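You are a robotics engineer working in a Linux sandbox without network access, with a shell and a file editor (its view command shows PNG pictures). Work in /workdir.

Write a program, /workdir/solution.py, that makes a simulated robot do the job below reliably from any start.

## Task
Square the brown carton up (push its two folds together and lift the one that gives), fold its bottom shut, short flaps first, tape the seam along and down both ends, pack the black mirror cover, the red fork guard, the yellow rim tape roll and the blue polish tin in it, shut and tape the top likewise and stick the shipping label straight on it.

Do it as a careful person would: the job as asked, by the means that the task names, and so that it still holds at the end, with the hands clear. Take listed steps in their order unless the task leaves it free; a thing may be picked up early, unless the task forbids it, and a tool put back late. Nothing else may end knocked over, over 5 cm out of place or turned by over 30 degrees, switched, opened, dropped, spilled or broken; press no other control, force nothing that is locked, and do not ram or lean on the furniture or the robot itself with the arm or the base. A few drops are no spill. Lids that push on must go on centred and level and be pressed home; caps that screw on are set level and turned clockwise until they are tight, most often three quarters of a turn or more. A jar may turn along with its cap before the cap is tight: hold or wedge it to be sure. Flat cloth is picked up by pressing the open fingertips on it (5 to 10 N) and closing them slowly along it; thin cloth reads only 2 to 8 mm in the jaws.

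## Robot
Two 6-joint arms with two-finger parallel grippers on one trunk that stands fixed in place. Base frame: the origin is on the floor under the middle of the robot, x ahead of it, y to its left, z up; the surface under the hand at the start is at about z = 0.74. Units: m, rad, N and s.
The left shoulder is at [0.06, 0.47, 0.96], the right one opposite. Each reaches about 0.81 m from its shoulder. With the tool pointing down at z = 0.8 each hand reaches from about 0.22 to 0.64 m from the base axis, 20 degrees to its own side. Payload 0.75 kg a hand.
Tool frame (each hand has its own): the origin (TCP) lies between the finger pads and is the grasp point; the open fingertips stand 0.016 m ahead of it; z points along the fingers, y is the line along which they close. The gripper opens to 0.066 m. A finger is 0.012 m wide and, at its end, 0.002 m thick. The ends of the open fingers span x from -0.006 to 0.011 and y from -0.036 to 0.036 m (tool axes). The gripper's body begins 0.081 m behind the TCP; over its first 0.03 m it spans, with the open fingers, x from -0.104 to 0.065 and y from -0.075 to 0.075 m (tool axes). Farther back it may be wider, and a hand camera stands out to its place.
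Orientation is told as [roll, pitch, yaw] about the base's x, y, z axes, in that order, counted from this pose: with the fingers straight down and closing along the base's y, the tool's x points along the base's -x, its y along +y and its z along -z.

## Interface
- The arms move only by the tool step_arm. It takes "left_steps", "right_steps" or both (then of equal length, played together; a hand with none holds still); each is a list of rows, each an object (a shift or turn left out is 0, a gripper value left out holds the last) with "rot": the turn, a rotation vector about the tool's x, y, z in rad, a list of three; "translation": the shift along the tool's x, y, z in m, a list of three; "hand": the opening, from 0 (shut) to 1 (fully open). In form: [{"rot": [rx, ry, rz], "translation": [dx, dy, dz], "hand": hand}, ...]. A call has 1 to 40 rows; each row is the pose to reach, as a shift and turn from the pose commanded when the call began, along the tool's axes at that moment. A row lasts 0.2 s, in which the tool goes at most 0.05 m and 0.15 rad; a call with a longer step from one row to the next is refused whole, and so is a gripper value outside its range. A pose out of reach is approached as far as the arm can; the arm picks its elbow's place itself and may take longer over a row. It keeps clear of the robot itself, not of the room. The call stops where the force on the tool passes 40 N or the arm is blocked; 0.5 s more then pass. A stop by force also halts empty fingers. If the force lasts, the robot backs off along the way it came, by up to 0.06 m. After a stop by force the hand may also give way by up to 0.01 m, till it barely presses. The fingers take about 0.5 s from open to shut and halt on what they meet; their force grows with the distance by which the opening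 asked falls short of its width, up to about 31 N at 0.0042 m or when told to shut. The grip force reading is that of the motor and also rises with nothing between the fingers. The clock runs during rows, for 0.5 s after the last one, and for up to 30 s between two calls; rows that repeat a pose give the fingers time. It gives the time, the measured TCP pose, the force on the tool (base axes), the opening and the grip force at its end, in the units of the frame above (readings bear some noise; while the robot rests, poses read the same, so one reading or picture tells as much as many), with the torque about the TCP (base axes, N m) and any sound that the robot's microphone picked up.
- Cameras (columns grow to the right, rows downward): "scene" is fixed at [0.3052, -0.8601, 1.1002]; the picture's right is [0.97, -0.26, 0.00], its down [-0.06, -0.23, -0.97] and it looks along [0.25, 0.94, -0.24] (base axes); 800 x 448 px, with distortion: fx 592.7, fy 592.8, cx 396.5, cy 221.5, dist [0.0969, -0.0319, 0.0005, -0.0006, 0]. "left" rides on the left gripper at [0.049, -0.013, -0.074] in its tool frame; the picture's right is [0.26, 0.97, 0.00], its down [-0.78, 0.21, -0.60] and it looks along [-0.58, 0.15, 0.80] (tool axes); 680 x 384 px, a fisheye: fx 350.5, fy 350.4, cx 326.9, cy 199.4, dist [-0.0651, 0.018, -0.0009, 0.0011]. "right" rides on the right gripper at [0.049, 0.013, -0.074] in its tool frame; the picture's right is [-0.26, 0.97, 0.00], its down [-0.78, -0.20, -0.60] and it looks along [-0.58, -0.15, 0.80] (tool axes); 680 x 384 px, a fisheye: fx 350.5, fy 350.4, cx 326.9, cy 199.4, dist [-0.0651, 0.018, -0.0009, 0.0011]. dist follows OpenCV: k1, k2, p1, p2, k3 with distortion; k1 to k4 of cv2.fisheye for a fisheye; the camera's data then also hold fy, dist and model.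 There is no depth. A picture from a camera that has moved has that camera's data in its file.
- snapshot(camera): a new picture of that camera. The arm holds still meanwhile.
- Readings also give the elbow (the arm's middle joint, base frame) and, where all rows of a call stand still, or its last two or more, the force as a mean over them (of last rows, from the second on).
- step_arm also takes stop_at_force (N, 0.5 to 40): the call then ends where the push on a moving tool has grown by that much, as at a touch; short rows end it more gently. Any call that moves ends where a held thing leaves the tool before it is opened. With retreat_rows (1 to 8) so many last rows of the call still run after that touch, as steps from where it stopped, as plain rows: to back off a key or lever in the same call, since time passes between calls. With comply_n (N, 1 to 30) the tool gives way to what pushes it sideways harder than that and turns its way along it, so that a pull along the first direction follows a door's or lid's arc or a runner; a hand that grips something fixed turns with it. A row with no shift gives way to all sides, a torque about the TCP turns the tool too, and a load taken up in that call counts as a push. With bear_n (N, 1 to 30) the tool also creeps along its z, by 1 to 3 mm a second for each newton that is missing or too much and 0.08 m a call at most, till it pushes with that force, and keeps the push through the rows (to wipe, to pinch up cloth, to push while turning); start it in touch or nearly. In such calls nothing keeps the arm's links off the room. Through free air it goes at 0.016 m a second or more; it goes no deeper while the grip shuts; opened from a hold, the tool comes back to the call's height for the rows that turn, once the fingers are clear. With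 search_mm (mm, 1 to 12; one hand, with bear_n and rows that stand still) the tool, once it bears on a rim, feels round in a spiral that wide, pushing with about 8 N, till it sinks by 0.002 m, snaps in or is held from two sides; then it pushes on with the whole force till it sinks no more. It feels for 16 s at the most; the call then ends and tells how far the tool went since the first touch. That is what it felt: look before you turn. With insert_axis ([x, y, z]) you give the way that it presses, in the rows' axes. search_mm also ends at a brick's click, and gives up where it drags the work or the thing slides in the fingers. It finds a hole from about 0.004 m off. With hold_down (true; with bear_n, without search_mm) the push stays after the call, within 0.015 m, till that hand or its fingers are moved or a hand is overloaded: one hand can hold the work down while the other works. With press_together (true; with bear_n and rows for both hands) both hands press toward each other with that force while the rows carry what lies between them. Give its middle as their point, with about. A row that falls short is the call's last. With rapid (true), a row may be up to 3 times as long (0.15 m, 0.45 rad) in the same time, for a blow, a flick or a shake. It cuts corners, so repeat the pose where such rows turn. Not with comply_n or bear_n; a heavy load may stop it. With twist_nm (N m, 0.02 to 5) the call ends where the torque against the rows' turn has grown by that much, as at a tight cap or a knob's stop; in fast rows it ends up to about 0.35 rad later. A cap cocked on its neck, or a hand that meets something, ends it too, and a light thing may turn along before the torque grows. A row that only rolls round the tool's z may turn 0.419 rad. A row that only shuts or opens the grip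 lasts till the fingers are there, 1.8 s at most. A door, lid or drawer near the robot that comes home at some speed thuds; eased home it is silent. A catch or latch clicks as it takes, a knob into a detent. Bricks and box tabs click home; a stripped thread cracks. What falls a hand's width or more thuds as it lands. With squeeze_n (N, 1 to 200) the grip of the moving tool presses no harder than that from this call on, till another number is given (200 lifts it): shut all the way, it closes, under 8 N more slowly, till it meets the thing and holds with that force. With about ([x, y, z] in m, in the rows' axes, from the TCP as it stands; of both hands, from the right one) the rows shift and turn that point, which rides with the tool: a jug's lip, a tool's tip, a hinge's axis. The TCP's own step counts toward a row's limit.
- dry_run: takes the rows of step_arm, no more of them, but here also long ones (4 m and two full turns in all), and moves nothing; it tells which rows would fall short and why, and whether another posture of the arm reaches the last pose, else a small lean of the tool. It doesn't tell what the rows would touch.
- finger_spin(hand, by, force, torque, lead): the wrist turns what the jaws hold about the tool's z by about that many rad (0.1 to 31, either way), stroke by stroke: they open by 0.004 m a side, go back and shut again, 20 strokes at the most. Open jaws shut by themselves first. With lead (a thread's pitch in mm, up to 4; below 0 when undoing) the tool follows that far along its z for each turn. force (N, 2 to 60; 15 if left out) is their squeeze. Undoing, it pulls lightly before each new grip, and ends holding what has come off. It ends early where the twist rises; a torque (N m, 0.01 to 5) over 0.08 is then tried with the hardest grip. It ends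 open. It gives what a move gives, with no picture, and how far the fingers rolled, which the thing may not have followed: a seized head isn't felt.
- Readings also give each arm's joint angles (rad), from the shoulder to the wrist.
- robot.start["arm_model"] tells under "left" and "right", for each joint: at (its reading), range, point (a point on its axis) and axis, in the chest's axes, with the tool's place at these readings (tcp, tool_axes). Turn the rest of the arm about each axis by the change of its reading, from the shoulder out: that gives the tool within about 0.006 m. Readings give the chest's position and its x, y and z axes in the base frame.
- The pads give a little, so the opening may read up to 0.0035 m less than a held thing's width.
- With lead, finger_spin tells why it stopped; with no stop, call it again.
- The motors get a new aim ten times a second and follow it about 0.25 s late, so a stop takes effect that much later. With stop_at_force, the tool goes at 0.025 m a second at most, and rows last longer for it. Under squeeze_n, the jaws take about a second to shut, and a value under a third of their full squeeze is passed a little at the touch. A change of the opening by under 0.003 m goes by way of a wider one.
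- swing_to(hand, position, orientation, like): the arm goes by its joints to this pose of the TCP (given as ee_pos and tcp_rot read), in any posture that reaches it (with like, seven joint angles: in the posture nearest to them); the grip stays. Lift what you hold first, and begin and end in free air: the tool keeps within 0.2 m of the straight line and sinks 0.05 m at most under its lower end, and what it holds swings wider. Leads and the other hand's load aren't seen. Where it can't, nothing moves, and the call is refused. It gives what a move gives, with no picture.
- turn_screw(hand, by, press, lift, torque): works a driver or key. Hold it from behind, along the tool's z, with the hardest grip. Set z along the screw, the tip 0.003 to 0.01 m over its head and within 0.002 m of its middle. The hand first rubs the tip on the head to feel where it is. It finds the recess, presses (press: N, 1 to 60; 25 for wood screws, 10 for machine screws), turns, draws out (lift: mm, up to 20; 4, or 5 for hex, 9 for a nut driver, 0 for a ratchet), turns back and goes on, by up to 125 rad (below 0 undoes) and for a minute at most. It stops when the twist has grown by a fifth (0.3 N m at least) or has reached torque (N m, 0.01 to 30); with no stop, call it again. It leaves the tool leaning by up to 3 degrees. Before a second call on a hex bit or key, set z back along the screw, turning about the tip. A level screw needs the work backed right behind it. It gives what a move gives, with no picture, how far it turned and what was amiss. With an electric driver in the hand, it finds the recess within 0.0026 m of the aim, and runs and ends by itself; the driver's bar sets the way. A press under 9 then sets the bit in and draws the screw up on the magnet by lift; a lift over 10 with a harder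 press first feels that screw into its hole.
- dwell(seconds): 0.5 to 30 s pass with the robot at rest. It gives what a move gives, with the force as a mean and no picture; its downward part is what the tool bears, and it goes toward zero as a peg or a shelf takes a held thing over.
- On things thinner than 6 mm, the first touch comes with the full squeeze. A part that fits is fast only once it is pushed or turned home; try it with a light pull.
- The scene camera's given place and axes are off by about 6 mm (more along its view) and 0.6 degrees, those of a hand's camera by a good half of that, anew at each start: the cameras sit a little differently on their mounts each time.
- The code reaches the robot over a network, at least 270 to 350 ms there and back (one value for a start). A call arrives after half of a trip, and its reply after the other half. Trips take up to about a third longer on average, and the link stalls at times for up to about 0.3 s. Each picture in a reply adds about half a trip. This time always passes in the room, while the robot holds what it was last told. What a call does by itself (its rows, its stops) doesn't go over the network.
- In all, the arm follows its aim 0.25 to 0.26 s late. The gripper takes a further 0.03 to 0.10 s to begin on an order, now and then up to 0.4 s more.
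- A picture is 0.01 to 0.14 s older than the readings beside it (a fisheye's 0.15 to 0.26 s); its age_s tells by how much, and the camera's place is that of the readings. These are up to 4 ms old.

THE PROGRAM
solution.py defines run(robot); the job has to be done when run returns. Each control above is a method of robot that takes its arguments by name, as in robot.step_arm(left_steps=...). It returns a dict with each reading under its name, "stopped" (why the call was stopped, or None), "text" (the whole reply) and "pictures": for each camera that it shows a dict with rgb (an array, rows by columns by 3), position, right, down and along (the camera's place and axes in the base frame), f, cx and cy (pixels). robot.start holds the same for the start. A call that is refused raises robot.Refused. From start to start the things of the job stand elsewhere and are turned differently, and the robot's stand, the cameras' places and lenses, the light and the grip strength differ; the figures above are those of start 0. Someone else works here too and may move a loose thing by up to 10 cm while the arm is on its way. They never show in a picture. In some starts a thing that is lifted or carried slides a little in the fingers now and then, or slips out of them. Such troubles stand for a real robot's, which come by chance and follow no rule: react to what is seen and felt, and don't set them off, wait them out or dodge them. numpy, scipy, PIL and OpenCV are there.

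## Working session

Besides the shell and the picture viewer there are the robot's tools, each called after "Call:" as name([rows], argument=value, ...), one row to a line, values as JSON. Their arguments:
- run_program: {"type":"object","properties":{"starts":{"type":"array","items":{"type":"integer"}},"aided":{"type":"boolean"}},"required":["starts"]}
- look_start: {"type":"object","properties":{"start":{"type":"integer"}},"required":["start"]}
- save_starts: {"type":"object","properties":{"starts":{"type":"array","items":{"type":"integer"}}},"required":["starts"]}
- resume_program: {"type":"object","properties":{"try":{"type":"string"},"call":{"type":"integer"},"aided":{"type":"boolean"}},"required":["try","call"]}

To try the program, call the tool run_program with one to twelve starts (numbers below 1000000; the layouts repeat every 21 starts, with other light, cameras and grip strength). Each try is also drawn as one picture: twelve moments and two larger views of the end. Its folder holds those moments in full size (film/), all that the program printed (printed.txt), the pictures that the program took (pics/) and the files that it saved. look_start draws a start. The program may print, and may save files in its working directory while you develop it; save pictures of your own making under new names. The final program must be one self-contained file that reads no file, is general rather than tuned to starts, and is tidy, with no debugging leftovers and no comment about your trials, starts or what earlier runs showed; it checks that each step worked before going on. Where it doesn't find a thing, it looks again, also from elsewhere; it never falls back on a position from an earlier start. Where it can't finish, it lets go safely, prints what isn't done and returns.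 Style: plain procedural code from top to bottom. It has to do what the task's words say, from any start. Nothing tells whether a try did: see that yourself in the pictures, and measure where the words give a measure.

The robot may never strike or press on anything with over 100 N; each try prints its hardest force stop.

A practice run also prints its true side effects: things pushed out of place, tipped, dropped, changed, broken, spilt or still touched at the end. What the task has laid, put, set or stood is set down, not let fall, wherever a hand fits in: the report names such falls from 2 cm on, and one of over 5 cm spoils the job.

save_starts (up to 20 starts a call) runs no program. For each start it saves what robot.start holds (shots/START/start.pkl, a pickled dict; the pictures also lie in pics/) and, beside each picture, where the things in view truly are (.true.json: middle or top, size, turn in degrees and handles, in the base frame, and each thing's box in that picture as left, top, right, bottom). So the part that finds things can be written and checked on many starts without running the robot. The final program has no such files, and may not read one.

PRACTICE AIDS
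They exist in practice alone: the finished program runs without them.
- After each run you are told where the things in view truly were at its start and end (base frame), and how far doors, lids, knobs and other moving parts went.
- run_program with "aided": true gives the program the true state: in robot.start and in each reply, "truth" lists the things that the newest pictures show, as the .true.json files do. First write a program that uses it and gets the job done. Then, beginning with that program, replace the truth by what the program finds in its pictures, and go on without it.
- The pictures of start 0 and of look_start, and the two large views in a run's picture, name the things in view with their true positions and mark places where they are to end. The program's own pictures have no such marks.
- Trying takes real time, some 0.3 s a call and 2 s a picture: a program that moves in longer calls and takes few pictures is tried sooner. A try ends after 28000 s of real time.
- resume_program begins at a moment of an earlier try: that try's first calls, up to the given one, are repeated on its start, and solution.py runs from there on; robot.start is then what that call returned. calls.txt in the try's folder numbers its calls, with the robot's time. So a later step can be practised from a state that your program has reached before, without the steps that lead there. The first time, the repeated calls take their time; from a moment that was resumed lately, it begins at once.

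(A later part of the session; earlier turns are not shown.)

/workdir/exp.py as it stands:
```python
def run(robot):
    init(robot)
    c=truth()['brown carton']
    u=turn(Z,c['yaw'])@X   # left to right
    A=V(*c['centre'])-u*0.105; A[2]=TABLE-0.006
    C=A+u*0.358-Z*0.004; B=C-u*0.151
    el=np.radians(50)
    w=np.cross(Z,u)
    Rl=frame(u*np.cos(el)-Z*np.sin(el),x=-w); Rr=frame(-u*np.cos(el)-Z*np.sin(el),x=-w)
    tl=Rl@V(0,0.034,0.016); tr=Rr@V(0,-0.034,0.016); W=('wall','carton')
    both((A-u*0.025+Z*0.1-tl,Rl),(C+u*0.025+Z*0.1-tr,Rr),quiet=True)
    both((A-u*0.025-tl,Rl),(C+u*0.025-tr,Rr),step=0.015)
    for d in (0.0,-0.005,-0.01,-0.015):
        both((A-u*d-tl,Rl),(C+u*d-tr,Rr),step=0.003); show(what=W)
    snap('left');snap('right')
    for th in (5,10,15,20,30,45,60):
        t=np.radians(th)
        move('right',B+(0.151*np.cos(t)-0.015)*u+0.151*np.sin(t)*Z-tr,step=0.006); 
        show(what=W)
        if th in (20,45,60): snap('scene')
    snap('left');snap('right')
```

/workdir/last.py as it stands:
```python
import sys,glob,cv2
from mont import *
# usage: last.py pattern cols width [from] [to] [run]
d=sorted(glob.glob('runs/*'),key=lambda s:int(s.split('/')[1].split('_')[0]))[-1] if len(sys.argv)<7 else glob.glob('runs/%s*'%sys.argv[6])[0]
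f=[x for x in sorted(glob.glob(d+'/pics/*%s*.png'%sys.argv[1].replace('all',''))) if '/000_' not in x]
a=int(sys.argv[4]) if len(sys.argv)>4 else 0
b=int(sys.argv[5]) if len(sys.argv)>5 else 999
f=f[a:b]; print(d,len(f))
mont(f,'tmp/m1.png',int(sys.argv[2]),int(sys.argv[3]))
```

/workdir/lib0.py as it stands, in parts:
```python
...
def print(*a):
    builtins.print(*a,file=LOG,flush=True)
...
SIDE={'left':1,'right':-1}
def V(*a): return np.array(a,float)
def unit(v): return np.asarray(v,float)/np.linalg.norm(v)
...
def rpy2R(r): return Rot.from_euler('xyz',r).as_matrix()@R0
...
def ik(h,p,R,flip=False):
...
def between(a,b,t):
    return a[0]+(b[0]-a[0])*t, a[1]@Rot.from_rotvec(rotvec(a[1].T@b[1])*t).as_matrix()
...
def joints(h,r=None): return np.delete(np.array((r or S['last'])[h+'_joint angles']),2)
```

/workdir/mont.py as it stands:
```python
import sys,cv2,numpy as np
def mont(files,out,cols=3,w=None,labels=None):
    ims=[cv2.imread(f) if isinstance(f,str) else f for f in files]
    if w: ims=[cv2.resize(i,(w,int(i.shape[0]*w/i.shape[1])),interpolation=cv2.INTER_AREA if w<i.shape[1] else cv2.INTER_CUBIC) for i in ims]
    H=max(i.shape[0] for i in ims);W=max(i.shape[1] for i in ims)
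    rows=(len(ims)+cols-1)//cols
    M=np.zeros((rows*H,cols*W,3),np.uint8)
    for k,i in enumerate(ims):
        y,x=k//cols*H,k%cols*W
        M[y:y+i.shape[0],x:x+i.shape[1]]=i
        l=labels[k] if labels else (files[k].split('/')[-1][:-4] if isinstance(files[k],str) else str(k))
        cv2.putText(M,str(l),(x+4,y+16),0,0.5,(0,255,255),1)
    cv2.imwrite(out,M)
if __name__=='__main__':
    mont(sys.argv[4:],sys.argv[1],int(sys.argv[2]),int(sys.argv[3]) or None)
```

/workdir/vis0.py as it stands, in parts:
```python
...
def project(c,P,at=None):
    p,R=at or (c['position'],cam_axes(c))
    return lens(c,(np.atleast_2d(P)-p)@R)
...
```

View /workdir/tmp/m1.png

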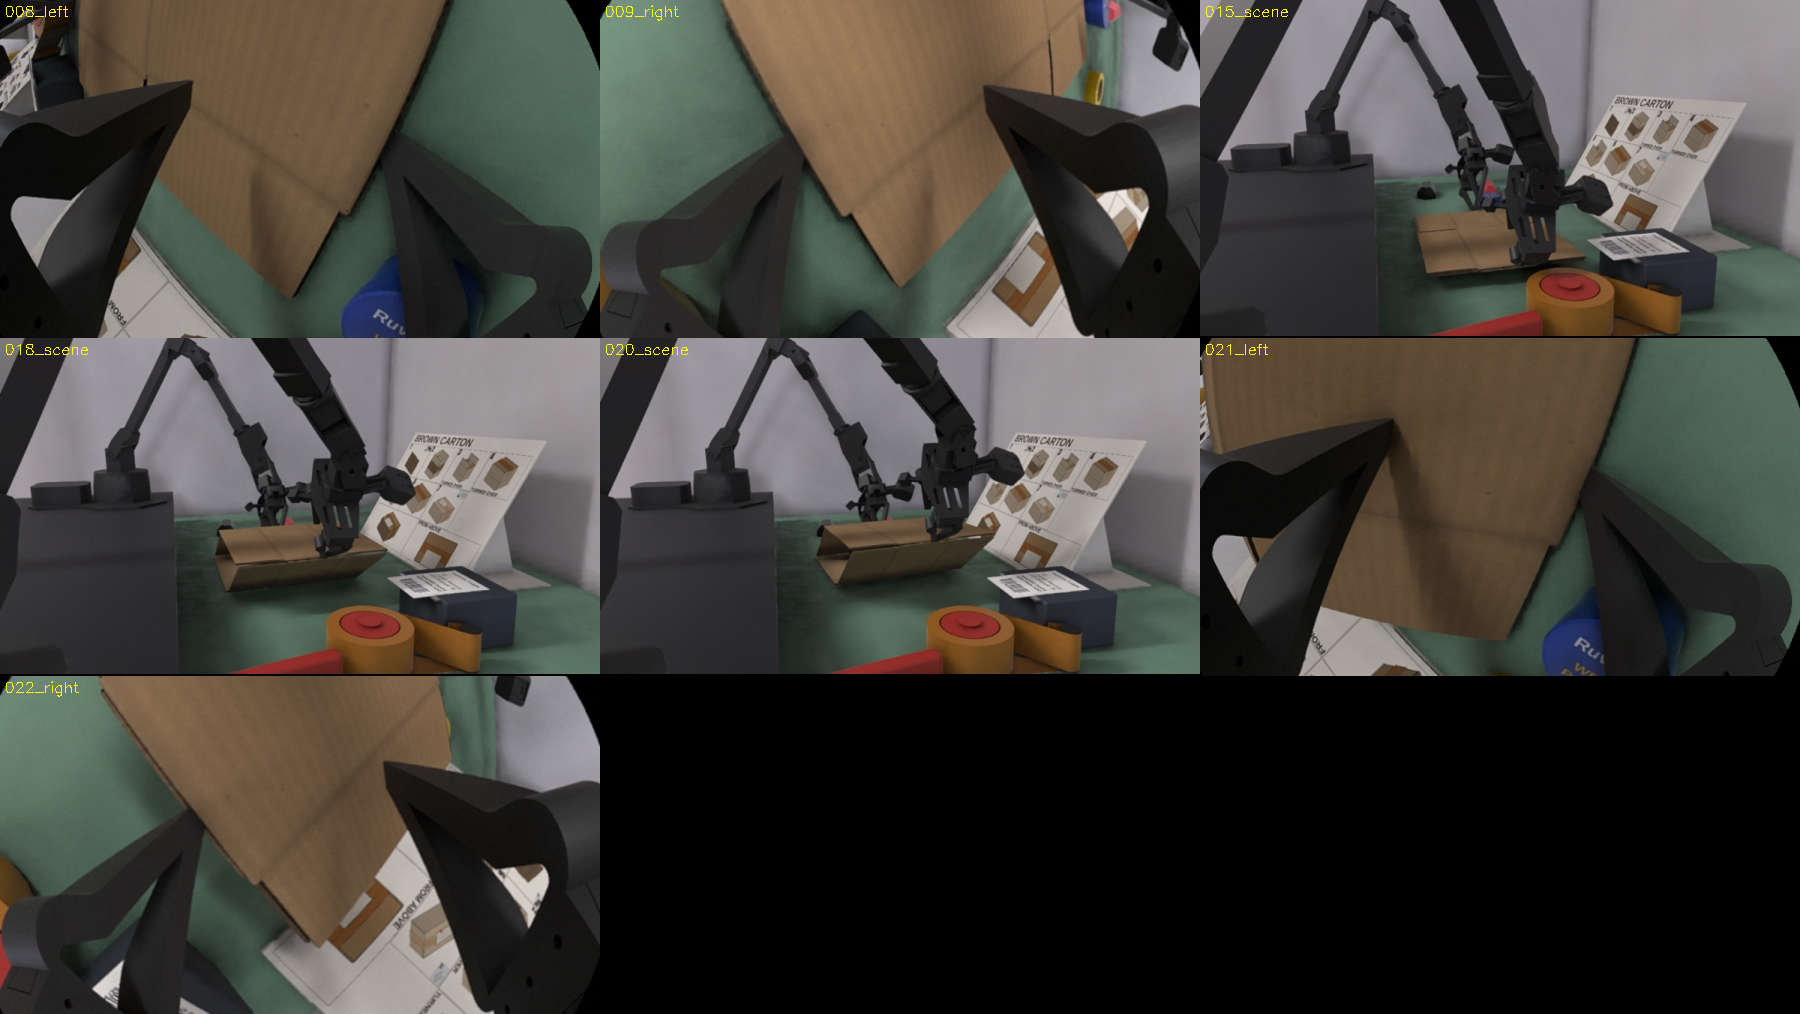

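```bash
cd /workdir
cat > t3.py <<'E'
from lib0 import *
exec(open('vis0.py').read())
from mont import mont
ims=[]
for s in range(20):
  d=pickle.load(open(f'shots/{s}/start.pkl','rb'))
  for h in SIDE:
    c=d['pictures'][h]; p,R=V(*d[h+'_ee_pos']),rpy2R(d[h+'_tcp_rot'])
    if s<4: print(s,h,(R.T@(c['position']-p))*1000,R.T@c['along'],R.T@c['right'],c['f'],c['cx'],c['cy'],c['dist'],d['chest position'],d[h+'_width'])
    if s in (3,4,6) :
      im=c['rgb'][:,:,::-1]; im=(255*(im/255.)**0.6).astype(np.uint8); k=4
      im=cv2.resize(im,None,fx=k,fy=k,interpolation=cv2.INTER_CUBIC)
      for y in (-.033,.033):
        for x in (-.006,.006):
          q=project(c,p+R@V(x,y,.016))[0]; cv2.circle(im,tuple(((q+.5)*k).astype(int)),3,(0,0,255),-1)
      ims.append(im[60*k:220*k,170*k:490*k])
mont(ims,'tmp/m1.png',2,900)
E
python3 t3.py
```

```text
0 left [ 47.528 -13.37  -73.644] [-0.576  0.154  0.803] [0.258 0.966 0.   ] 350.5 326.9 199.4 [-0.065  0.018 -0.001  0.001] [-0.0001, -0.0001, 0.9599] 0.066
0 right [ 49.2    12.553 -74.065] [-0.577 -0.153  0.802] [-0.255  0.967  0.001] 350.5 326.9 199.4 [-0.065  0.018 -0.001  0.001] [-0.0001, -0.0001, 0.9599] 0.066
1 left [ 47.736 -13.01  -73.745] [-0.578  0.153  0.802] [ 0.255  0.967 -0.001] 350.5 326.9 199.4 [-0.065  0.018 -0.001  0.001] [-0.0001, -0.0002, 0.96] 0.066
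1 right [ 49.13   12.877 -74.01 ] [-0.578 -0.152  0.802] [-0.257  0.966 -0.002] 350.5 326.9 199.4 [-0.065  0.018 -0.001  0.001] [-0.0001, -0.0002, 0.96] 0.066
2 left [ 47.332 -12.393 -73.487] [-0.575  0.152  0.804] [ 0.254  0.967 -0.001] 350.5 326.9 199.4 [-0.065  0.018 -0.001  0.001] [0.0001, 0.0001, 0.9599] 0.0661
2 right [ 49.064  12.285 -73.891] [-0.576 -0.152  0.803] [-0.258  0.966 -0.002] 350.5 326.9 199.4 [-0.065  0.018 -0.001  0.001] [0.0001, 0.0001, 0.9599] 0.0661
3 left [ 49.353 -12.404 -73.324] [-0.577  0.153  0.803] [ 0.254  0.967 -0.002] 350.5 326.9 199.4 [-0.065  0.018 -0.001  0.001] [0.0, -0.0001, 0.96] 0.0659
3 right [ 48.064  12.713 -74.231] [-0.576 -0.153  0.803] [-0.257  0.966 -0.   ] 350.5 326.9 199.4 [-0.065  0.018 -0.001  0.001] [0.0, -0.0001, 0.96] 0.0659
```

View /workdir/tmp/m1.png

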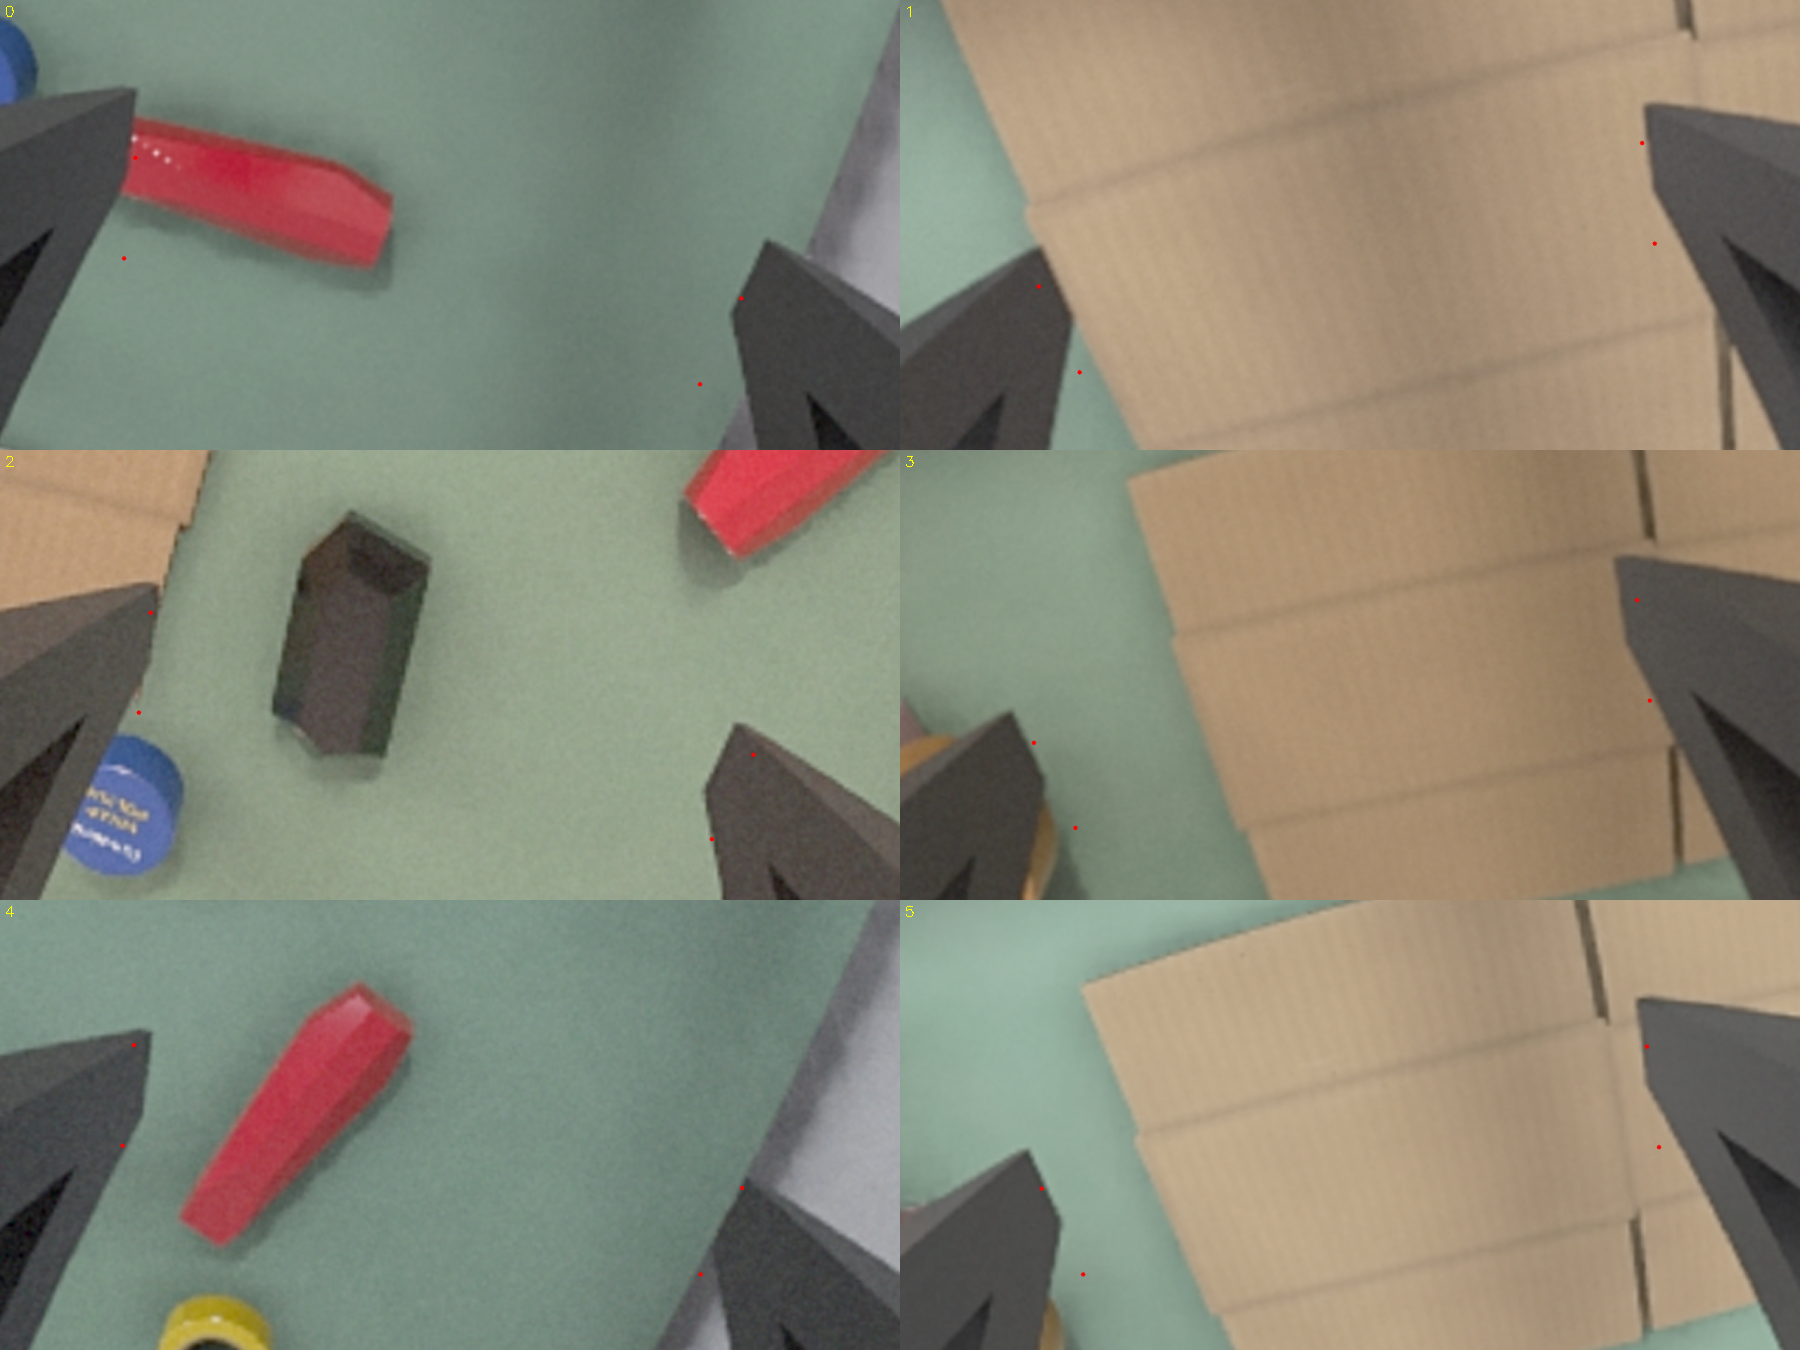

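```bash
cd /workdir; cat > t4.py <<'E'
from lib0 import *
import sys
for run in sys.argv[1:]:
  L=pickle.load(open(run+'/cal.pkl','rb'))['log']
  for h in SIDE:
    E=[e for e in L if e['h']==h]; rows=[]
    for a,b in zip(E,E[1:]):
        if 'out of reach' in b['last']['text']: break
        qc=ik(h,*b['cmd']); q=joints(h,b['last']); d=qc-ik(h,*between(a['cmd'],b['cmd'],0.9))
        rows.append(np.r_[np.degrees(qc-q),np.sign(d)])
    rows=np.array(rows); print(run,h)
    for j in range(6):
        print('  j',j,'up',rows[rows[:,6+j]>0,j].round(2),'down',rows[rows[:,6+j]<0,j].round(2))
E
python3 t4.py runs/007_start6 runs/007_start4
```

```text
runs/007_start6 left
  j 0 up [0.48 0.09 0.06 0.44 0.06 0.38 0.27] down [-0.1  -0.16 -0.3  -0.32 -0.24 -0.1 ]
  j 1 up [ 0.07 -0.01 -0.04 -0.52 -0.04 -0.3 ] down [-1.27 -1.38 -1.02 -2.09 -1.38 -1.38 -0.87]
  j 2 up [0.64 0.4  0.51 1.22 0.55 0.63 0.53] down [-1.14 -0.44  0.17  0.25 -0.53  0.1 ]
  j 3 up [1.12 0.98 0.87 1.13 0.98 1.08] down [0.89 0.63 0.22 0.68 0.95 0.63 1.71]
  j 4 up [ 0.37 -0.16 -0.31 -0.48 -0.29 -0.41] down [-0.19 -0.39  0.13 -1.07 -0.32 -0.27 -0.05]
  j 5 up [-0.14  0.05 -0.28  0.31 -0.22 -0.71  0.08] down [-0.22 -0.39 -0.57 -0.57 -0.45 -0.7 ]
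runs/007_start6 right
  j 0 up [0.34 0.25 0.33 0.17] down [-0.09 -0.34]
  j 1 up [0.28 0.32 0.36] down [-1.01 -0.62 -0.89]
  j 2 up [ 0.18 -0.    0.56  0.35] down [-0.63 -0.52]
  j 3 up [-0.12 -0.43 -0.6 ] down [-0.94 -0.72 -0.59]
  j 4 up [ 0.14  0.05 -0.02] down [-0.17 -0.66 -0.32]
  j 5 up [0.76 0.31 0.14 0.44] down [ 0.01 -0.1 ]
runs/007_start4 left
  j 0 up [ 0.32  0.23  0.03  0.49  0.    0.31 -0.32  0.14] down [-0.1  -0.28 -0.4  -0.27 -0.19]
  j 1 up [ 0.2   0.12  0.18  0.16  0.24 -0.09] down [-0.97 -1.47 -0.94 -1.71 -1.23 -1.01 -1.26]
  j 2 up [0.58 1.28 0.72 1.18 0.64 0.39 0.92] down [-0.5  -0.17  0.02 -0.54 -0.43  0.29]
  j 3 up [0.63 0.68 0.59 0.65 0.82 0.88] down [0.38 1.16 0.01 0.34 0.63 0.14 1.51]
  j 4 up [ 0.   -0.19 -0.12  0.14 -0.03 -0.13] down [-0.08 -0.86 -0.26 -0.75 -0.16 -0.51 -0.23]
  j 5 up [ 0.21  0.34 -0.61  0.08 -0.04 -0.89 -0.04] down [-0.37 -0.39 -0.59 -0.45 -0.08 -0.55]
runs/007_start4 right
  j 0 up [0.39 0.31 0.35 0.23] down [-0.05 -0.   -0.47]
  j 1 up [0.47 0.24 0.42 0.08] down [-1.25 -0.55 -0.85]
  j 2 up [ 0.7  -0.13  0.63] down [-0.48 -0.62 -1.06 -0.06]
  j 3 up [-0.11 -0.26 -0.14] down [-0.87 -0.4  -0.43 -0.42]
  j 4 up [0.32 0.14 0.28] down [-0.64 -0.24 -0.4  -0.54]
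  j 5 up [0.65 0.67 0.98 0.17] down [-0.07 -0.26 -0.33]
```

```bash
cd /workdir; cat > t3.py <<'E'
from lib0 import *
exec(open('vis0.py').read())
from mont import mont
def mount(h):
    s=SIDE[h]; al=unit(V(-0.577,0.153*s,0.802)); ri=V(0.256*s,0.9666,0); ri=unit(ri-al*(ri@al))
    return V(0.0487,-0.0128*s,-0.074),np.column_stack([ri,np.cross(al,ri),al])
def model(m):
    xa,xb,sl,dx,dy,y0,xo=m; P=[];G=[];N=[]
    for s in (1,-1):
        a,b=V(xa,.033*s,.016),V(xb,.033*s,.016)
        for p,q,n,k in [(a*.8+b*.2,a*.2+b*.8,V(0,-s,1),8),(b+V(sl,0,-1)*.003,b+V(sl,0,-1)*.03,V(-1,-s,0),14),(V(xo,y0*s,.016)+V(dx,dy*s,-1)*.003,V(xo,y0*s,.016)+V(dx,dy*s,-1)*.028,V(1,0,0.5),14)]:
            P+=list(np.linspace(p,q,k));G+=[unit(q-p)]*k;N+=[n]*k
    return np.array(P),np.array(G),np.array(N)
def edges(c,at,P,G,N,rng):
    im=np.log(cv2.GaussianBlur(c['rgb'].astype(np.float32).max(2),(0,0),0.8)+10)
    q=project(c,P,at); t=project(c,P+G*1e-4,at)-q; n=t[:,::-1]*V(1,-1); n/=np.linalg.norm(n,axis=1)[:,None]
    n*=np.sign(((project(c,P+N*1e-4,at)-q)*n).sum(1))[:,None]
    s=np.arange(-rng-2,rng+2.1,0.5); xy=(q[:,None]+n[:,None]*s[None,:,None]).astype(np.float32)
    r=np.exp(cv2.remap(im,xy[...,0],xy[...,1],cv2.INTER_LINEAR)); g=np.zeros_like(r); g[:,2:-2]=r[:,4:]-r[:,:-4]
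    i=(g*(np.roll(r,4,1)<70))[:,3:-3].argmax(1)+3; k=np.arange(len(P)); a,b,cc=g[k,i-1],g[k,i],g[k,i+1]; o=np.clip((a-cc)/(2*(a-2*b+cc)-1e-6),-1,1)
    return q+n*(s[i]+0.5*o)[:,None],n,b>10
m=V(.011,.001,-.25,.15,.4,.035,.011)
pics=[(h,pickle.load(open(f'shots/{s}/start.pkl','rb'))['pictures'][h]) for s in range(20) for h in SIDE]
xs=np.zeros((40,6))
def ap(h,x):
    p,R=mount(h); return p+x[:3],Rot.from_rotvec(x[3:]).as_matrix()@R
for rng in (22,15,8,4,3):
    P,G,N=model(m); E=[edges(c,ap(h,x),P,G,N,rng) for (h,c),x in zip(pics,xs)]
    for it in range(4):
        P=model(m)[0]
        for k,((h,c),(q,n,g)) in enumerate(zip(pics,E)):
            xs[k]=least_squares(lambda x:np.r_[(((project(c,P,ap(h,x))-q)*n).sum(1)*g),x[:3]/.002,x[3:]/.004],xs[k],loss='soft_l1',f_scale=1).x
        xs-=xs.mean(0)*0; 
        for j,h in enumerate(SIDE): xs[j::2]-=xs[j::2].mean(0)
        f=lambda m:np.concatenate([(((project(c,model(m)[0],ap(h,x))-q)*n).sum(1)*g) for (h,c),(q,n,g),x in zip(pics,E,xs)]+[[(m[6]-m[0])*1e4]])
        m=least_squares(f,m,loss='soft_l1').x
    print(rng,m*1000,np.median(abs(f(m))),xs.std(0)*1000)
print((xs[[6,7,8,9,12,13]]*1000).round(1))
ims=[]
for k in (0,1,2,3,4,5):
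    h,c=pics[k]; im=(255*(c['rgb'][:,:,::-1]/255.)**0.6).astype(np.uint8)
    for q in project(c,model(m)[0],ap(h,xs[k])): cv2.circle(im,tuple(q.round().astype(int)),1,(0,0,255),-1)
    ims.append(im)
mont(ims,'tmp/m1.png',3,None)
E
python3 t3.py
```

```text
22 [   7.572   -0.406 -207.497  172.016  504.108   38.726    7.556] 1.2902800965535222 [ 2.677  1.763  3.329  9.54   2.194 10.292]
15 [   7.066   -0.568 -198.561  210.827  400.253   40.802    7.067] 1.3442145788871902 [ 2.758  1.693  3.259  8.715  1.41  11.878]
8 [   7.371   -0.56  -198.389  199.944  427.358   40.033    7.371] 1.402257146236402 [ 2.755  1.695  3.252  8.533  1.474 12.577]
4 [   7.607   -0.558 -198.385  191.161  456.275   39.277    7.609] 1.437074042587486 [ 2.763  1.855  3.251  7.179  1.262 11.98 ]
3 [   7.569   -0.493 -203.438  191.562  456.129   39.357    7.571] 1.3665140756523442 [ 2.788  1.939  3.298  6.087  1.331 11.272]
[[-4.2 -0.1  1.  -6.1 -2.7  5.8]
 [-0.6 -1.1 -3.4  3.2  1.2 -3.7]
 [ 3.3  0.1 -5.8  6.8  1.1 10.3]
 [-0.8  1.9 -2.2 -4.4 -0.4  3.9]
 [ 1.8 -1.3 -2.7 -3.2  0.8 -0.7]
 [-1.6 -1.1 -2.2 -8.3  0.5  0.9]]
```

View /workdir/tmp/m1.png

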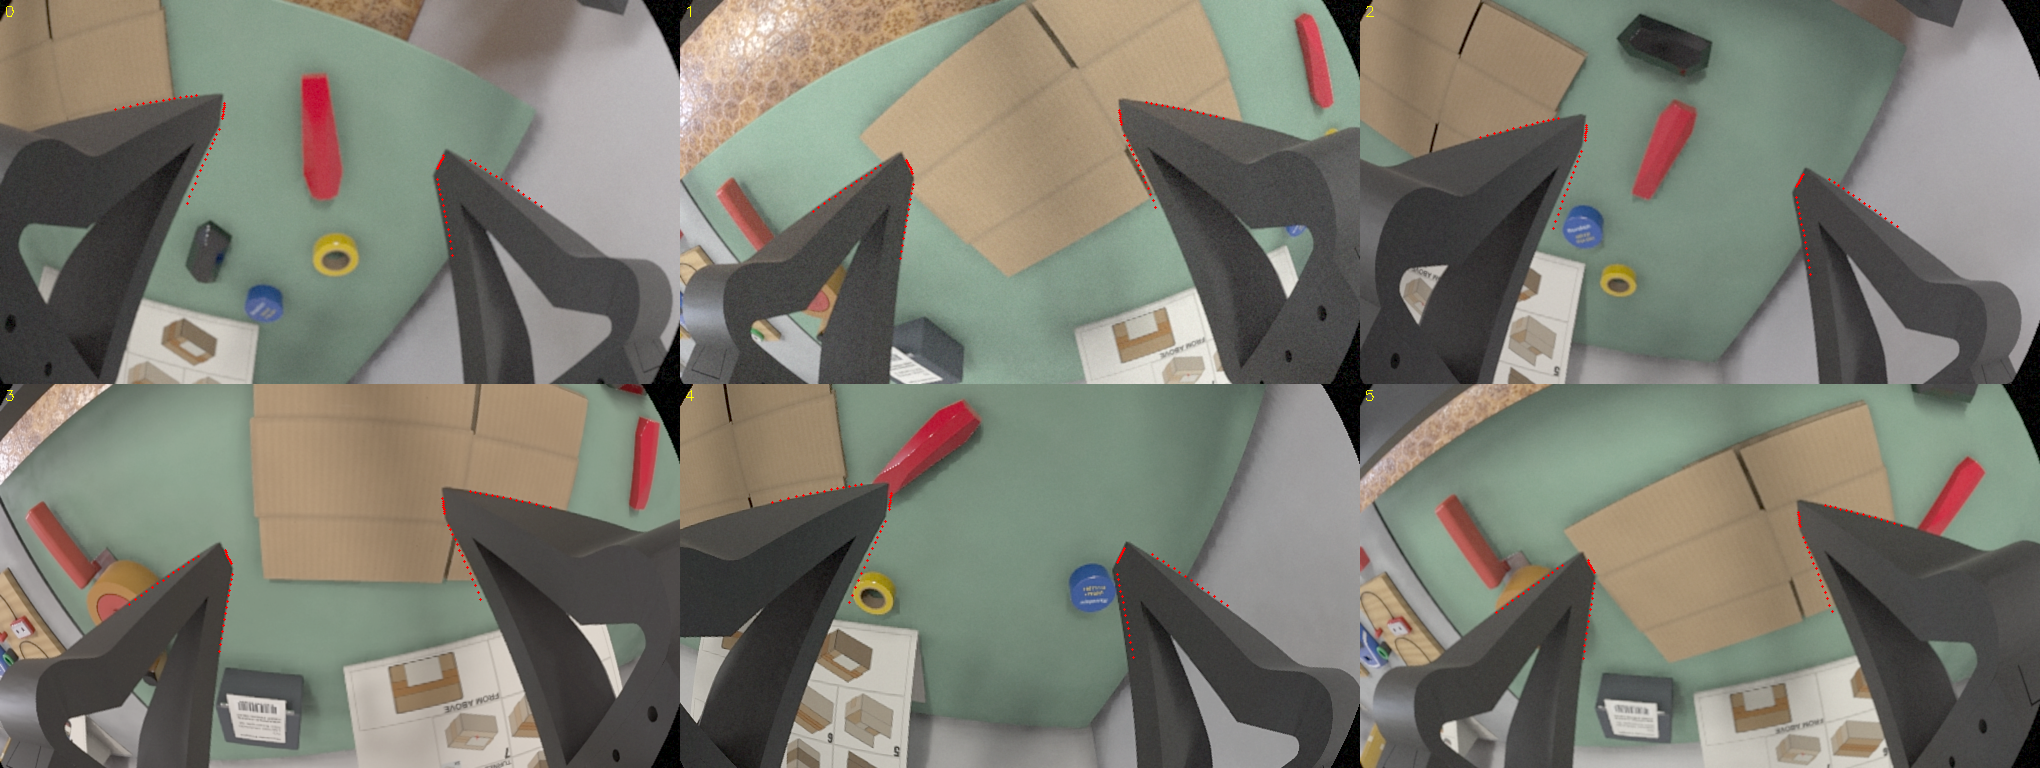

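```bash
cd /workdir; sed -i 's/xa,xb,sl,dx,dy,y0,xo=m/xa,xb,sl,dx,dy,y0,xo,sy,ya,yb=m/; s/a,b=V(xa,.033\*s,.016),V(xb,.033\*s,.016)/a,b=V(xa,ya*s,.016),V(xb,yb*s,.016)/; s/V(sl,0,-1)/V(sl,sy*s,-1)/g; s/m=V(.011,.001,-.25,.15,.4,.035,.011)/m=V(.009,.001,-.2,.15,.4,.035,.009,0.1,.033,.033)/; s/\[\[(m\[6\]-m\[0\])\*1e4\]\]/[[(m[6]-m[0])*1e2]]/' t3.py; python3 t3.py
```

```text
22 [  -9.254   -0.592 -413.759  186.924  460.849   39.066    7.391  137.319   33.407   33.223] 1.0131193735070976 [ 2.705  3.237  3.737 13.105  3.537 17.189]
15 [ -50.46    -0.154 -494.647  200.173  427.284   40.028    7.36   160.924   39.12    32.734] 1.1877469469216058 [ 2.944  2.404  3.525 11.362  1.277 13.194]
8 [  65.436   -3.869 -328.333  196.268  437.549   39.207    7.667   83.67    32.373   34.437] 0.8114369683158336 [ 2.783  2.442  3.377  3.679  3.045 14.063]
4 [  -7.926   -2.772 -375.949  198.121  435.709   39.254    7.633  104.616   39.745   33.961] 0.7436731423256703 [ 2.809  2.39   3.353  1.825  1.97  13.404]
3 [ -40.82    -4.59  -286.098  200.396  429.99    39.161    7.658   69.713   76.102   34.67 ] 0.8731040256725677 [ 2.75   2.374  3.359  2.329  2.407 13.886]
[[-3.9  0.4  0.9 -2.4 -4.9  8. ]
 [-0.5 -1.3 -3.8  2.5  2.1 -5.6]
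 [ 3.3 -1.  -5.8 -2.   1.2  6. ]
 [-0.8  2.  -2.4 -3.4  0.4  2.8]
 [ 1.7 -0.9 -2.6  0.8  1.9  1.3]
 [-1.5 -0.5 -2.4 -2.   0.4  1.6]]
```

```bash
cd /workdir; python3 - <<'E'
s=open('t3.py').read()
a=s.index('def model(m)'); b=s.index('def edges')
s=s[:a]+'''def model(m,h):
    P=[];G=[];N=[]
    for k,s in enumerate((1,-1)):
        s*=SIDE[h]; v=m.reshape(2,4,2)[k]; o,a,b,i=[V(x,y*s,z) for (x,y),z in zip(v,(-.012,.016,.016,-.014))]
        for p,q,n,k in [(a*.8+b*.2,a*.2+b*.8,V(0,-s,1),6),(b*.9+i*.1,i,V(-1,-s,0),12),(a*.9+o*.1,o,V(1,0,0.5),12)]:
            P+=list(np.linspace(p,q,k));G+=[unit(q-p)]*k;N+=[n]*k
    return np.array(P),np.array(G),np.array(N)
'''+s[b:]
a=s.index('m=V(.009'); b=s.index('pics=')
s=s[:a]+"m0=np.tile(V(.0131,.0513,.0095,.0335,.0,.0335,-.009,.036),2); m=m0.copy()\n"+s[b:]
s=s.replace("P,G,N=model(m); E=[edges(c,ap(h,x),P,G,N,rng)","E=[edges(c,ap(h,x),*model(m,h),rng)").replace("        P=model(m)[0]\n","").replace("            xs[k]=least","            P=model(m,h)[0]\n            xs[k]=least").replace("model(m)[0]","model(m,h)[0]").replace("[[(m[6]-m[0])*1e2]]","[(m-m0)/0.002]")
s=s.replace("x[:3]/.002,x[3:]/.004","x[:3]/.0015,x[3:]/.002")
open('t3.py','w').write(s)
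E
python3 t3.py
```

```text
22 [  9.177  66.456   9.111  32.964  -0.814  32.861 -25.603  45.33   13.041  51.798   9.656  33.408  -1.019  33.347 -10.463  35.81 ] 1.1071057510008342 [2.865 2.174 3.515 0.872 0.644 7.12 ]
15 [ 13.101  52.377   9.029  32.858  -1.159  32.79  -10.124  34.576  14.621  47.386   9.666  33.352  -0.83   33.233 -11.187  36.061] 1.0751323135465198 [2.813 2.14  3.417 1.124 0.48  8.222]
8 [ 12.859  53.209   9.081  32.862  -1.062  32.789 -11.659  35.519  14.832  46.752   9.685  33.323  -0.92   33.269 -10.442  35.792] 1.0424086247030306 [2.747 2.133 3.424 1.201 0.427 9.334]
4 [ 13.44   50.957   9.164  32.862  -0.985  32.782 -11.098  35.158  14.877  46.646   9.679  33.364  -0.697  33.203 -10.673  35.881] 1.0197893593200904 [2.733 2.147 3.455 1.213 0.4   9.947]
3 [ 13.124  52.18    9.119  32.864  -0.958  32.783 -10.967  35.07   14.935  46.476   9.679  33.366  -0.728  33.225 -10.516  35.82 ] 0.9955406581858006 [ 2.734  2.145  3.441  1.182  0.362 10.053]
[[-4.   0.6  0.9 -2.5 -0.8 10.2]
 [-0.3 -1.3 -3.3  1.4  0.2 -5. ]
 [ 3.3 -1.1 -5.8 -0.5 -0.1  4.4]
 [-0.8  2.1 -1.9 -1.6 -0.   4.5]
 [ 1.8 -0.9 -2.6  0.6  0.4  1.2]
 [-1.4 -0.3 -1.9 -1.1  0.2  2.8]]
```

```bash
cd /workdir; cat >> t3.py <<'E'
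np.set_printoptions(precision=1)
for k in (0,1,2,3,8):
    h,c=pics[k];q,n,g=E[k]; r=((project(c,model(m,h)[0],ap(h,xs[k]))-q)*n).sum(1)*g
    print(r[::2],(xs[k]*1000))
print(np.array([[c['f'],c['cx'],c['cy']] for h,c in pics]).std(0))
E
python3 t3.py | tail -9
```

```text
 [-0.8  2.1 -1.9 -1.6 -0.   4.5]
 [ 1.8 -0.9 -2.6  0.6  0.4  1.2]
 [-1.4 -0.3 -1.9 -1.1  0.2  2.8]]
[-0.8 -0.7 -1.2 -2.  -2.  -1.8 -1.7 -1.6 -3.   2.   1.6  1.6  1.5  1.1  1.5  1.1  1.1  1.4  0.6  0.7  0.6  0.9  0.6  0.6  1.2  0.6  1.   0.6  1.   0.9] [-3.7 -0.8  1.2 -0.7  0.2  5.9]
[ 1.2  1.1  1.2  1.9  2.2  1.8  1.9  2.1  2.2 -2.1 -2.5 -2.3 -2.  -1.8 -1.5 -1.4 -1.1 -0.7 -0.7 -0.5 -0.5 -0.3 -0.7 -0.8 -0.7 -0.7 -0.4 -0.8 -0.6 -0.5] [ 0.2 -2.  -1.2 -0.6 -0.6  3.2]
[-1.1 -1.1 -1.  -2.1 -2.  -1.7 -2.  -1.6 -1.4  1.6  1.5  1.1  1.6  1.7  1.8  1.3  1.5  1.4  0.9  0.7  0.8  0.7  0.7  0.6  0.8  0.6 -3.   0.6  0.9  0.8] [ 1.7 -2.9  2.4 -1.1  0.4  4.5]
[ 1.1  1.2  1.3  1.8  1.6  2.   2.1  2.4  2.4 -1.9 -1.8 -2.  -1.9 -2.1 -1.8 -1.1 -0.9 -0.8 -0.9  0.3 -0.6 -0.7 -0.8 -0.7 -0.6 -0.6 -0.8 -0.6 -0.7 -0.8] [ 0.4 -2.   1.6 -1.3  0.2  6.4]
[-1.  -1.1 -1.  -2.2 -1.9 -1.6 -1.7 -1.7 -1.6  1.   1.   1.1  1.5  1.6  1.9  1.2  0.4  1.3  0.6  0.9  0.9  1.   0.7  0.7  0.8  1.   2.   0.5  0.5  1.1] [ 3.3 -1.1 -5.8 -0.5 -0.1  4.4]
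[0. 0. 0.]
```

```bash
cd /workdir; sed -i 's/s\*=SIDE\[h\]; //' t3.py; python3 t3.py | tail -14
```

```text
4 [ 10.04   61.281   9.512  32.597  -2.171  33.087 -16.215  37.852  16.485  41.064   9.415  33.443  -1.065  33.539 -11.943  36.535] 0.46011550666930434 [2.841 2.191 3.382 1.397 0.599 4.212]
3 [  9.648  62.549   9.536  32.589  -2.185  33.101 -16.208  37.847  16.509  40.976   9.423  33.44   -1.061  33.541 -11.963  36.544] 0.46346114482372675 [2.845 2.189 3.377 1.378 0.609 4.245]
[[-4.1  0.5  0.8 -3.5 -0.9 10.9]
 [-0.5 -1.  -3.2  1.6  0.4 -0.1]
 [ 3.2 -1.3 -6.  -0.1 -0.1  0.5]
 [-0.8  2.4 -1.9 -1.5 -0.3  7.1]
 [ 1.6 -1.1 -2.8  1.1  0.5 -1.9]
 [-1.6 -0.1 -2.  -1.4  0.7  6.8]]
[-0.3 -0.8 -1.2 -0.7 -0.6 -0.4 -0.4  0.   0.8  3.2  2.1  1.2  0.1 -0.4 -1.1  0.8  0.8  0.7  0.2  0.3  0.1  0.3  0.2 -0.1  0.9  0.5  0.4  0.8  0.4  0.6] [-3.7 -0.7  1.  -0.4 -0.4  8.2]
[ 0.7  0.4 -0.1  1.   1.   0.9  0.8  0.  -0.3 -1.4 -1.1 -1.  -0.7  0.   0.2 -0.5 -0.8 -0.8 -0.1  0.2 -0.2 -0.4 -0.2 -0.3 -1.  -0.6 -0.5 -0.1 -0.   0.2] [ 0.2 -2.1 -1.1 -1.4 -1.   2.7]
[-0.7 -1.3 -1.3 -0.7 -0.4  0.   0.   0.9  0.9  2.5  1.6  1.3  1.   0.4 -0.2  1.5  1.6  1.4  0.2  0.1 -0.1 -0.4 -0.2 -0.4  2.1  0.7  0.5 -2.5 -0.1 -0.5] [ 1.3 -3.1  2.1  0.   2.4 -0.5]
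[ 0.9  0.4 -0.1  1.3  0.9  0.8  0.5  0.1  0.2 -1.4 -1.4 -1.  -0.4 -0.4 -0.1 -0.4 -0.6 -0.8 -0.1 -0.3 -0.3 -0.2 -0.1  0.  -0.4 -0.5 -0.3 -0.1 -0.3 -0. ] [ 0.4 -2.2  1.6 -1.8  0.5  5.3]
[-0.7 -1.4 -1.5 -0.8 -0.5 -0.1 -0.3  0.1  0.1  1.6  1.3  0.8  0.5  0.2 -0.3  1.5  0.3  0.8 -0.1  0.2  0.4  0.3 -0.  -0.1  1.2  0.3  0.1  0.2  0.   0.7] [ 3.2 -1.3 -6.  -0.1 -0.1  0.5]
[0. 0. 0.]
```

```bash
cd /workdir; sed -i 's/v=m.reshape(2,4,2)\[k\]/v=m.reshape(2,2,4,2)[int(h=="right"),k]/; s/-.009,.036),2)/-.011,.036),4)/' t3.py; sed -i 's/^np.set_printoptions(precision=1)/np.set_printoptions(precision=1); print((m*1000).reshape(4,8))/' t3.py; python3 t3.py | tail -19
```

```text
  32.929 -11.196  35.877  14.762  47.968   9.729  33.211  -0.536  33.166 -10.555  35.627] 0.13024708881783692 [2.791 2.15  3.348 1.19  0.334 3.168]
3 [ 13.392  48.852   8.778  32.476  -1.591  32.427 -12.295  35.384  13.594  49.073   9.155  33.791  -1.392  33.685 -12.538  36.745  14.381  48.513   9.946  33.113  -0.496
  32.93  -11.297  35.909  14.652  48.388   9.746  33.21   -0.535  33.168 -10.506  35.592] 0.1268979313623955 [2.792 2.152 3.349 1.182 0.353 3.109]
[[-4.2  0.2  0.7 -2.4 -0.6  5.3]
 [-0.4 -1.1 -3.2  1.8  0.3 -3.4]
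 [ 3.2 -1.3 -6.  -0.7  0.1  1.8]
 [-0.8  2.2 -1.9 -1.3  0.1  5.6]
 [ 1.7 -1.1 -2.8  0.8  0.3 -1.8]
 [-1.4 -0.3 -1.9 -1.5  0.2  3.3]]
[[ 13.4  48.9   8.8  32.5  -1.6  32.4 -12.3  35.4]
 [ 13.6  49.1   9.2  33.8  -1.4  33.7 -12.5  36.7]
 [ 14.4  48.5   9.9  33.1  -0.5  32.9 -11.3  35.9]
 [ 14.7  48.4   9.7  33.2  -0.5  33.2 -10.5  35.6]]
[-0.  -0.  -0.1  0.   0.1  0.   0.1  0.2 -3.9  0.9  0.1 -0.  -0.1 -0.5 -0.3  0.1  0.2  0.2 -0.1  0.   0.1 -0.1 -0.  -0.3  0.3  0.2  0.1 -0.4 -0.   0.3] [-3.8 -1.1  1.  -0.6  0.2  1.6]
[-0.8 -0.2 -0.2 -0.1  0.2  0.1  0.5 -0.1 -0.  -0.5 -0.1 -0.   0.1  0.1  0.2  0.4 -0.2  0.2  0.1  0.1 -0.2 -0.1 -0.3 -0.1  0.1 -0.4  0.1  0.1 -0.   0.3] [ 0.2 -2.1 -1.2 -1.  -0.5  2.7]
[ 0.  -0.   0.  -0.3 -0.  -0.  -0.4  0.1  0.5  0.3 -0.1 -0.  -0.3 -0.  -0.3  0.1  0.4  0.3  0.3  0.2 -0.1 -0.2 -0.1 -0.1 -0.1  0.1 -0.2  0.2  0.2  0.2] [ 1.6 -3.1  2.2 -1.3  0.4  2.4]
[-0.1 -0.   0.  -0.1  0.   0.2  0.   0.   0.1 -0.1 -0.2 -0.2 -0.3 -0.2 -0.2  0.2  0.3  0.3 -0.1 -0.3  0.  -0.   0.2 -0.1  0.2  0.1  0.1  0.1 -0.2  0.1] [ 0.4 -2.   1.6 -1.1  0.4  6.4]
[-0.1 -0.2 -0.2 -0.2 -0.3  0.1 -0.1  0.3  0.2  0.1 -0.1 -0.2 -0.3  0.1 -0.2 -0.1 -0.3  0.2 -0.6  0.3  0.4  0.1  0.   0.   0.1  1.1  0.1 -0.   0.3  0.1] [ 3.2 -1.3 -6.  -0.7  0.1  1.8]
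[0. 0. 0.]
```

```bash
cd /workdir; cat > t5.py <<'E'
from lib0 import *
exec(open('vis0.py').read())
import collections
St=collections.defaultdict(list)
for s in range(20):
  d=pickle.load(open(f'shots/{s}/start.pkl','rb'))
  for h in ('left','right','scene'):
    c=d['pictures'][h]; im=cv2.GaussianBlur(c['rgb'].astype(np.float32),(0,0),1.2)+4
    L=np.log(im); a=L[...,0]-L[...,1]; b=L[...,2]-L[...,1]; v=L[...,1]
    m=(a<-0.13)&(b<-0.05)&(im[...,1]>45)
    ta,tb,tv=np.median(a[m]),np.median(b[m]),np.median(v[m]); St['table'].append((ta,tb,tv,m.mean())); St['tablespread'].append((a[m].std(),b[m].std(),v[m].std(),0))
    if h!='scene': St['finger'].append((np.median(a[300:340,150:175] if h=='right' else a[300:340,505:530])-ta,np.median(b[300:340,150:175] if h=='right' else b[300:340,505:530])-tb,np.median(v[300:340,150:175] if h=='right' else v[300:340,505:530])-tv,0))
    for t in json.load(open(f'shots/{s}/pics/000_{h}.true.json'))['things']:
        if 'box' not in t or ('carton' in t['name'] and 'back wall' not in t['name']): continue
        x0,y0,x1,y1=t['box']; cx,cy=(x0+x1)//2,(y0+y1)//2; w,hh=max(2,(x1-x0)//4),max(2,(y1-y0)//4)
        sl=np.s_[max(cy-hh,0):cy+hh,max(cx-w,0):cx+w]; k=(im[sl].max(2)>(0 if 'black' in t['name'] or 'feeder' in t['name'] else 55))&~m[sl]
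        if k.sum()>10: St[t['name']].append((np.median(a[sl][k])-ta,np.median(b[sl][k])-tb,np.median(v[sl][k])-tv,0))
for n,x in St.items():
    x=np.array(x); print(n,len(x)); print('   ',*[np.percentile(x[:,i],[0,10,50,90,100]).round(2) for i in range(3)])
E
python3 t5.py
```

```text
table 60
    [-0.34 -0.26 -0.21 -0.16 -0.14] [-0.26 -0.23 -0.2  -0.14 -0.11] [4.39 4.47 4.63 4.76 4.92]
tablespread 60
    [0.01 0.01 0.02 0.03 0.04] [0.01 0.01 0.02 0.02 0.03] [0.11 0.14 0.17 0.23 0.31]
finger 40
    [0.22 0.24 0.26 0.27 0.28] [0.13 0.17 0.18 0.21 0.22] [-1.39 -1.26 -1.03  0.26  0.33]
black mirror cover 55
    [0.   0.21 0.26 0.31 1.64] [-0.46  0.08  0.15  0.18  0.27] [-3.2  -1.59 -1.19 -0.63 -0.01]
red fork guard 54
    [1.06 1.56 1.84 2.09 2.53] [0.14 0.26 0.37 0.47 0.72] [-1.99 -1.5  -1.27 -1.06 -0.38]
yellow rim tape roll 51
    [0.27 0.41 0.43 0.45 0.45] [-1.49 -1.12 -0.75 -0.39  0.16] [-0.53 -0.4  -0.1   0.16  0.21]
blue polish tin 46
    [-0.42 -0.33 -0.1   0.02  0.26] [0.12 0.61 0.81 0.93 0.94] [-0.96 -0.73 -0.5  -0.23  0.63]
brown carton back wall 60
    [0.44 0.46 0.46 0.47 0.48] [-0.18 -0.17 -0.16 -0.16 -0.15] [-0.31 -0.22 -0.09  0.02  0.07]
shipping label 44
    [0.24 0.25 0.25 0.26 0.27] [0.01 0.14 0.14 0.15 0.18] [-0.15  0.35  0.45  0.55  0.61]
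red tape gun 15
    [0.25 0.35 0.66 1.14 1.23] [-0.5  -0.14 -0.02  0.02  0.05] [-0.87 -0.77 -0.55 -0.08 -0.04]
label feeder 3
    [0.24 0.25 0.25 0.26 0.26] [0.14 0.15 0.17 0.19 0.19] [-0.8  -0.58  0.3   0.48  0.52]
```

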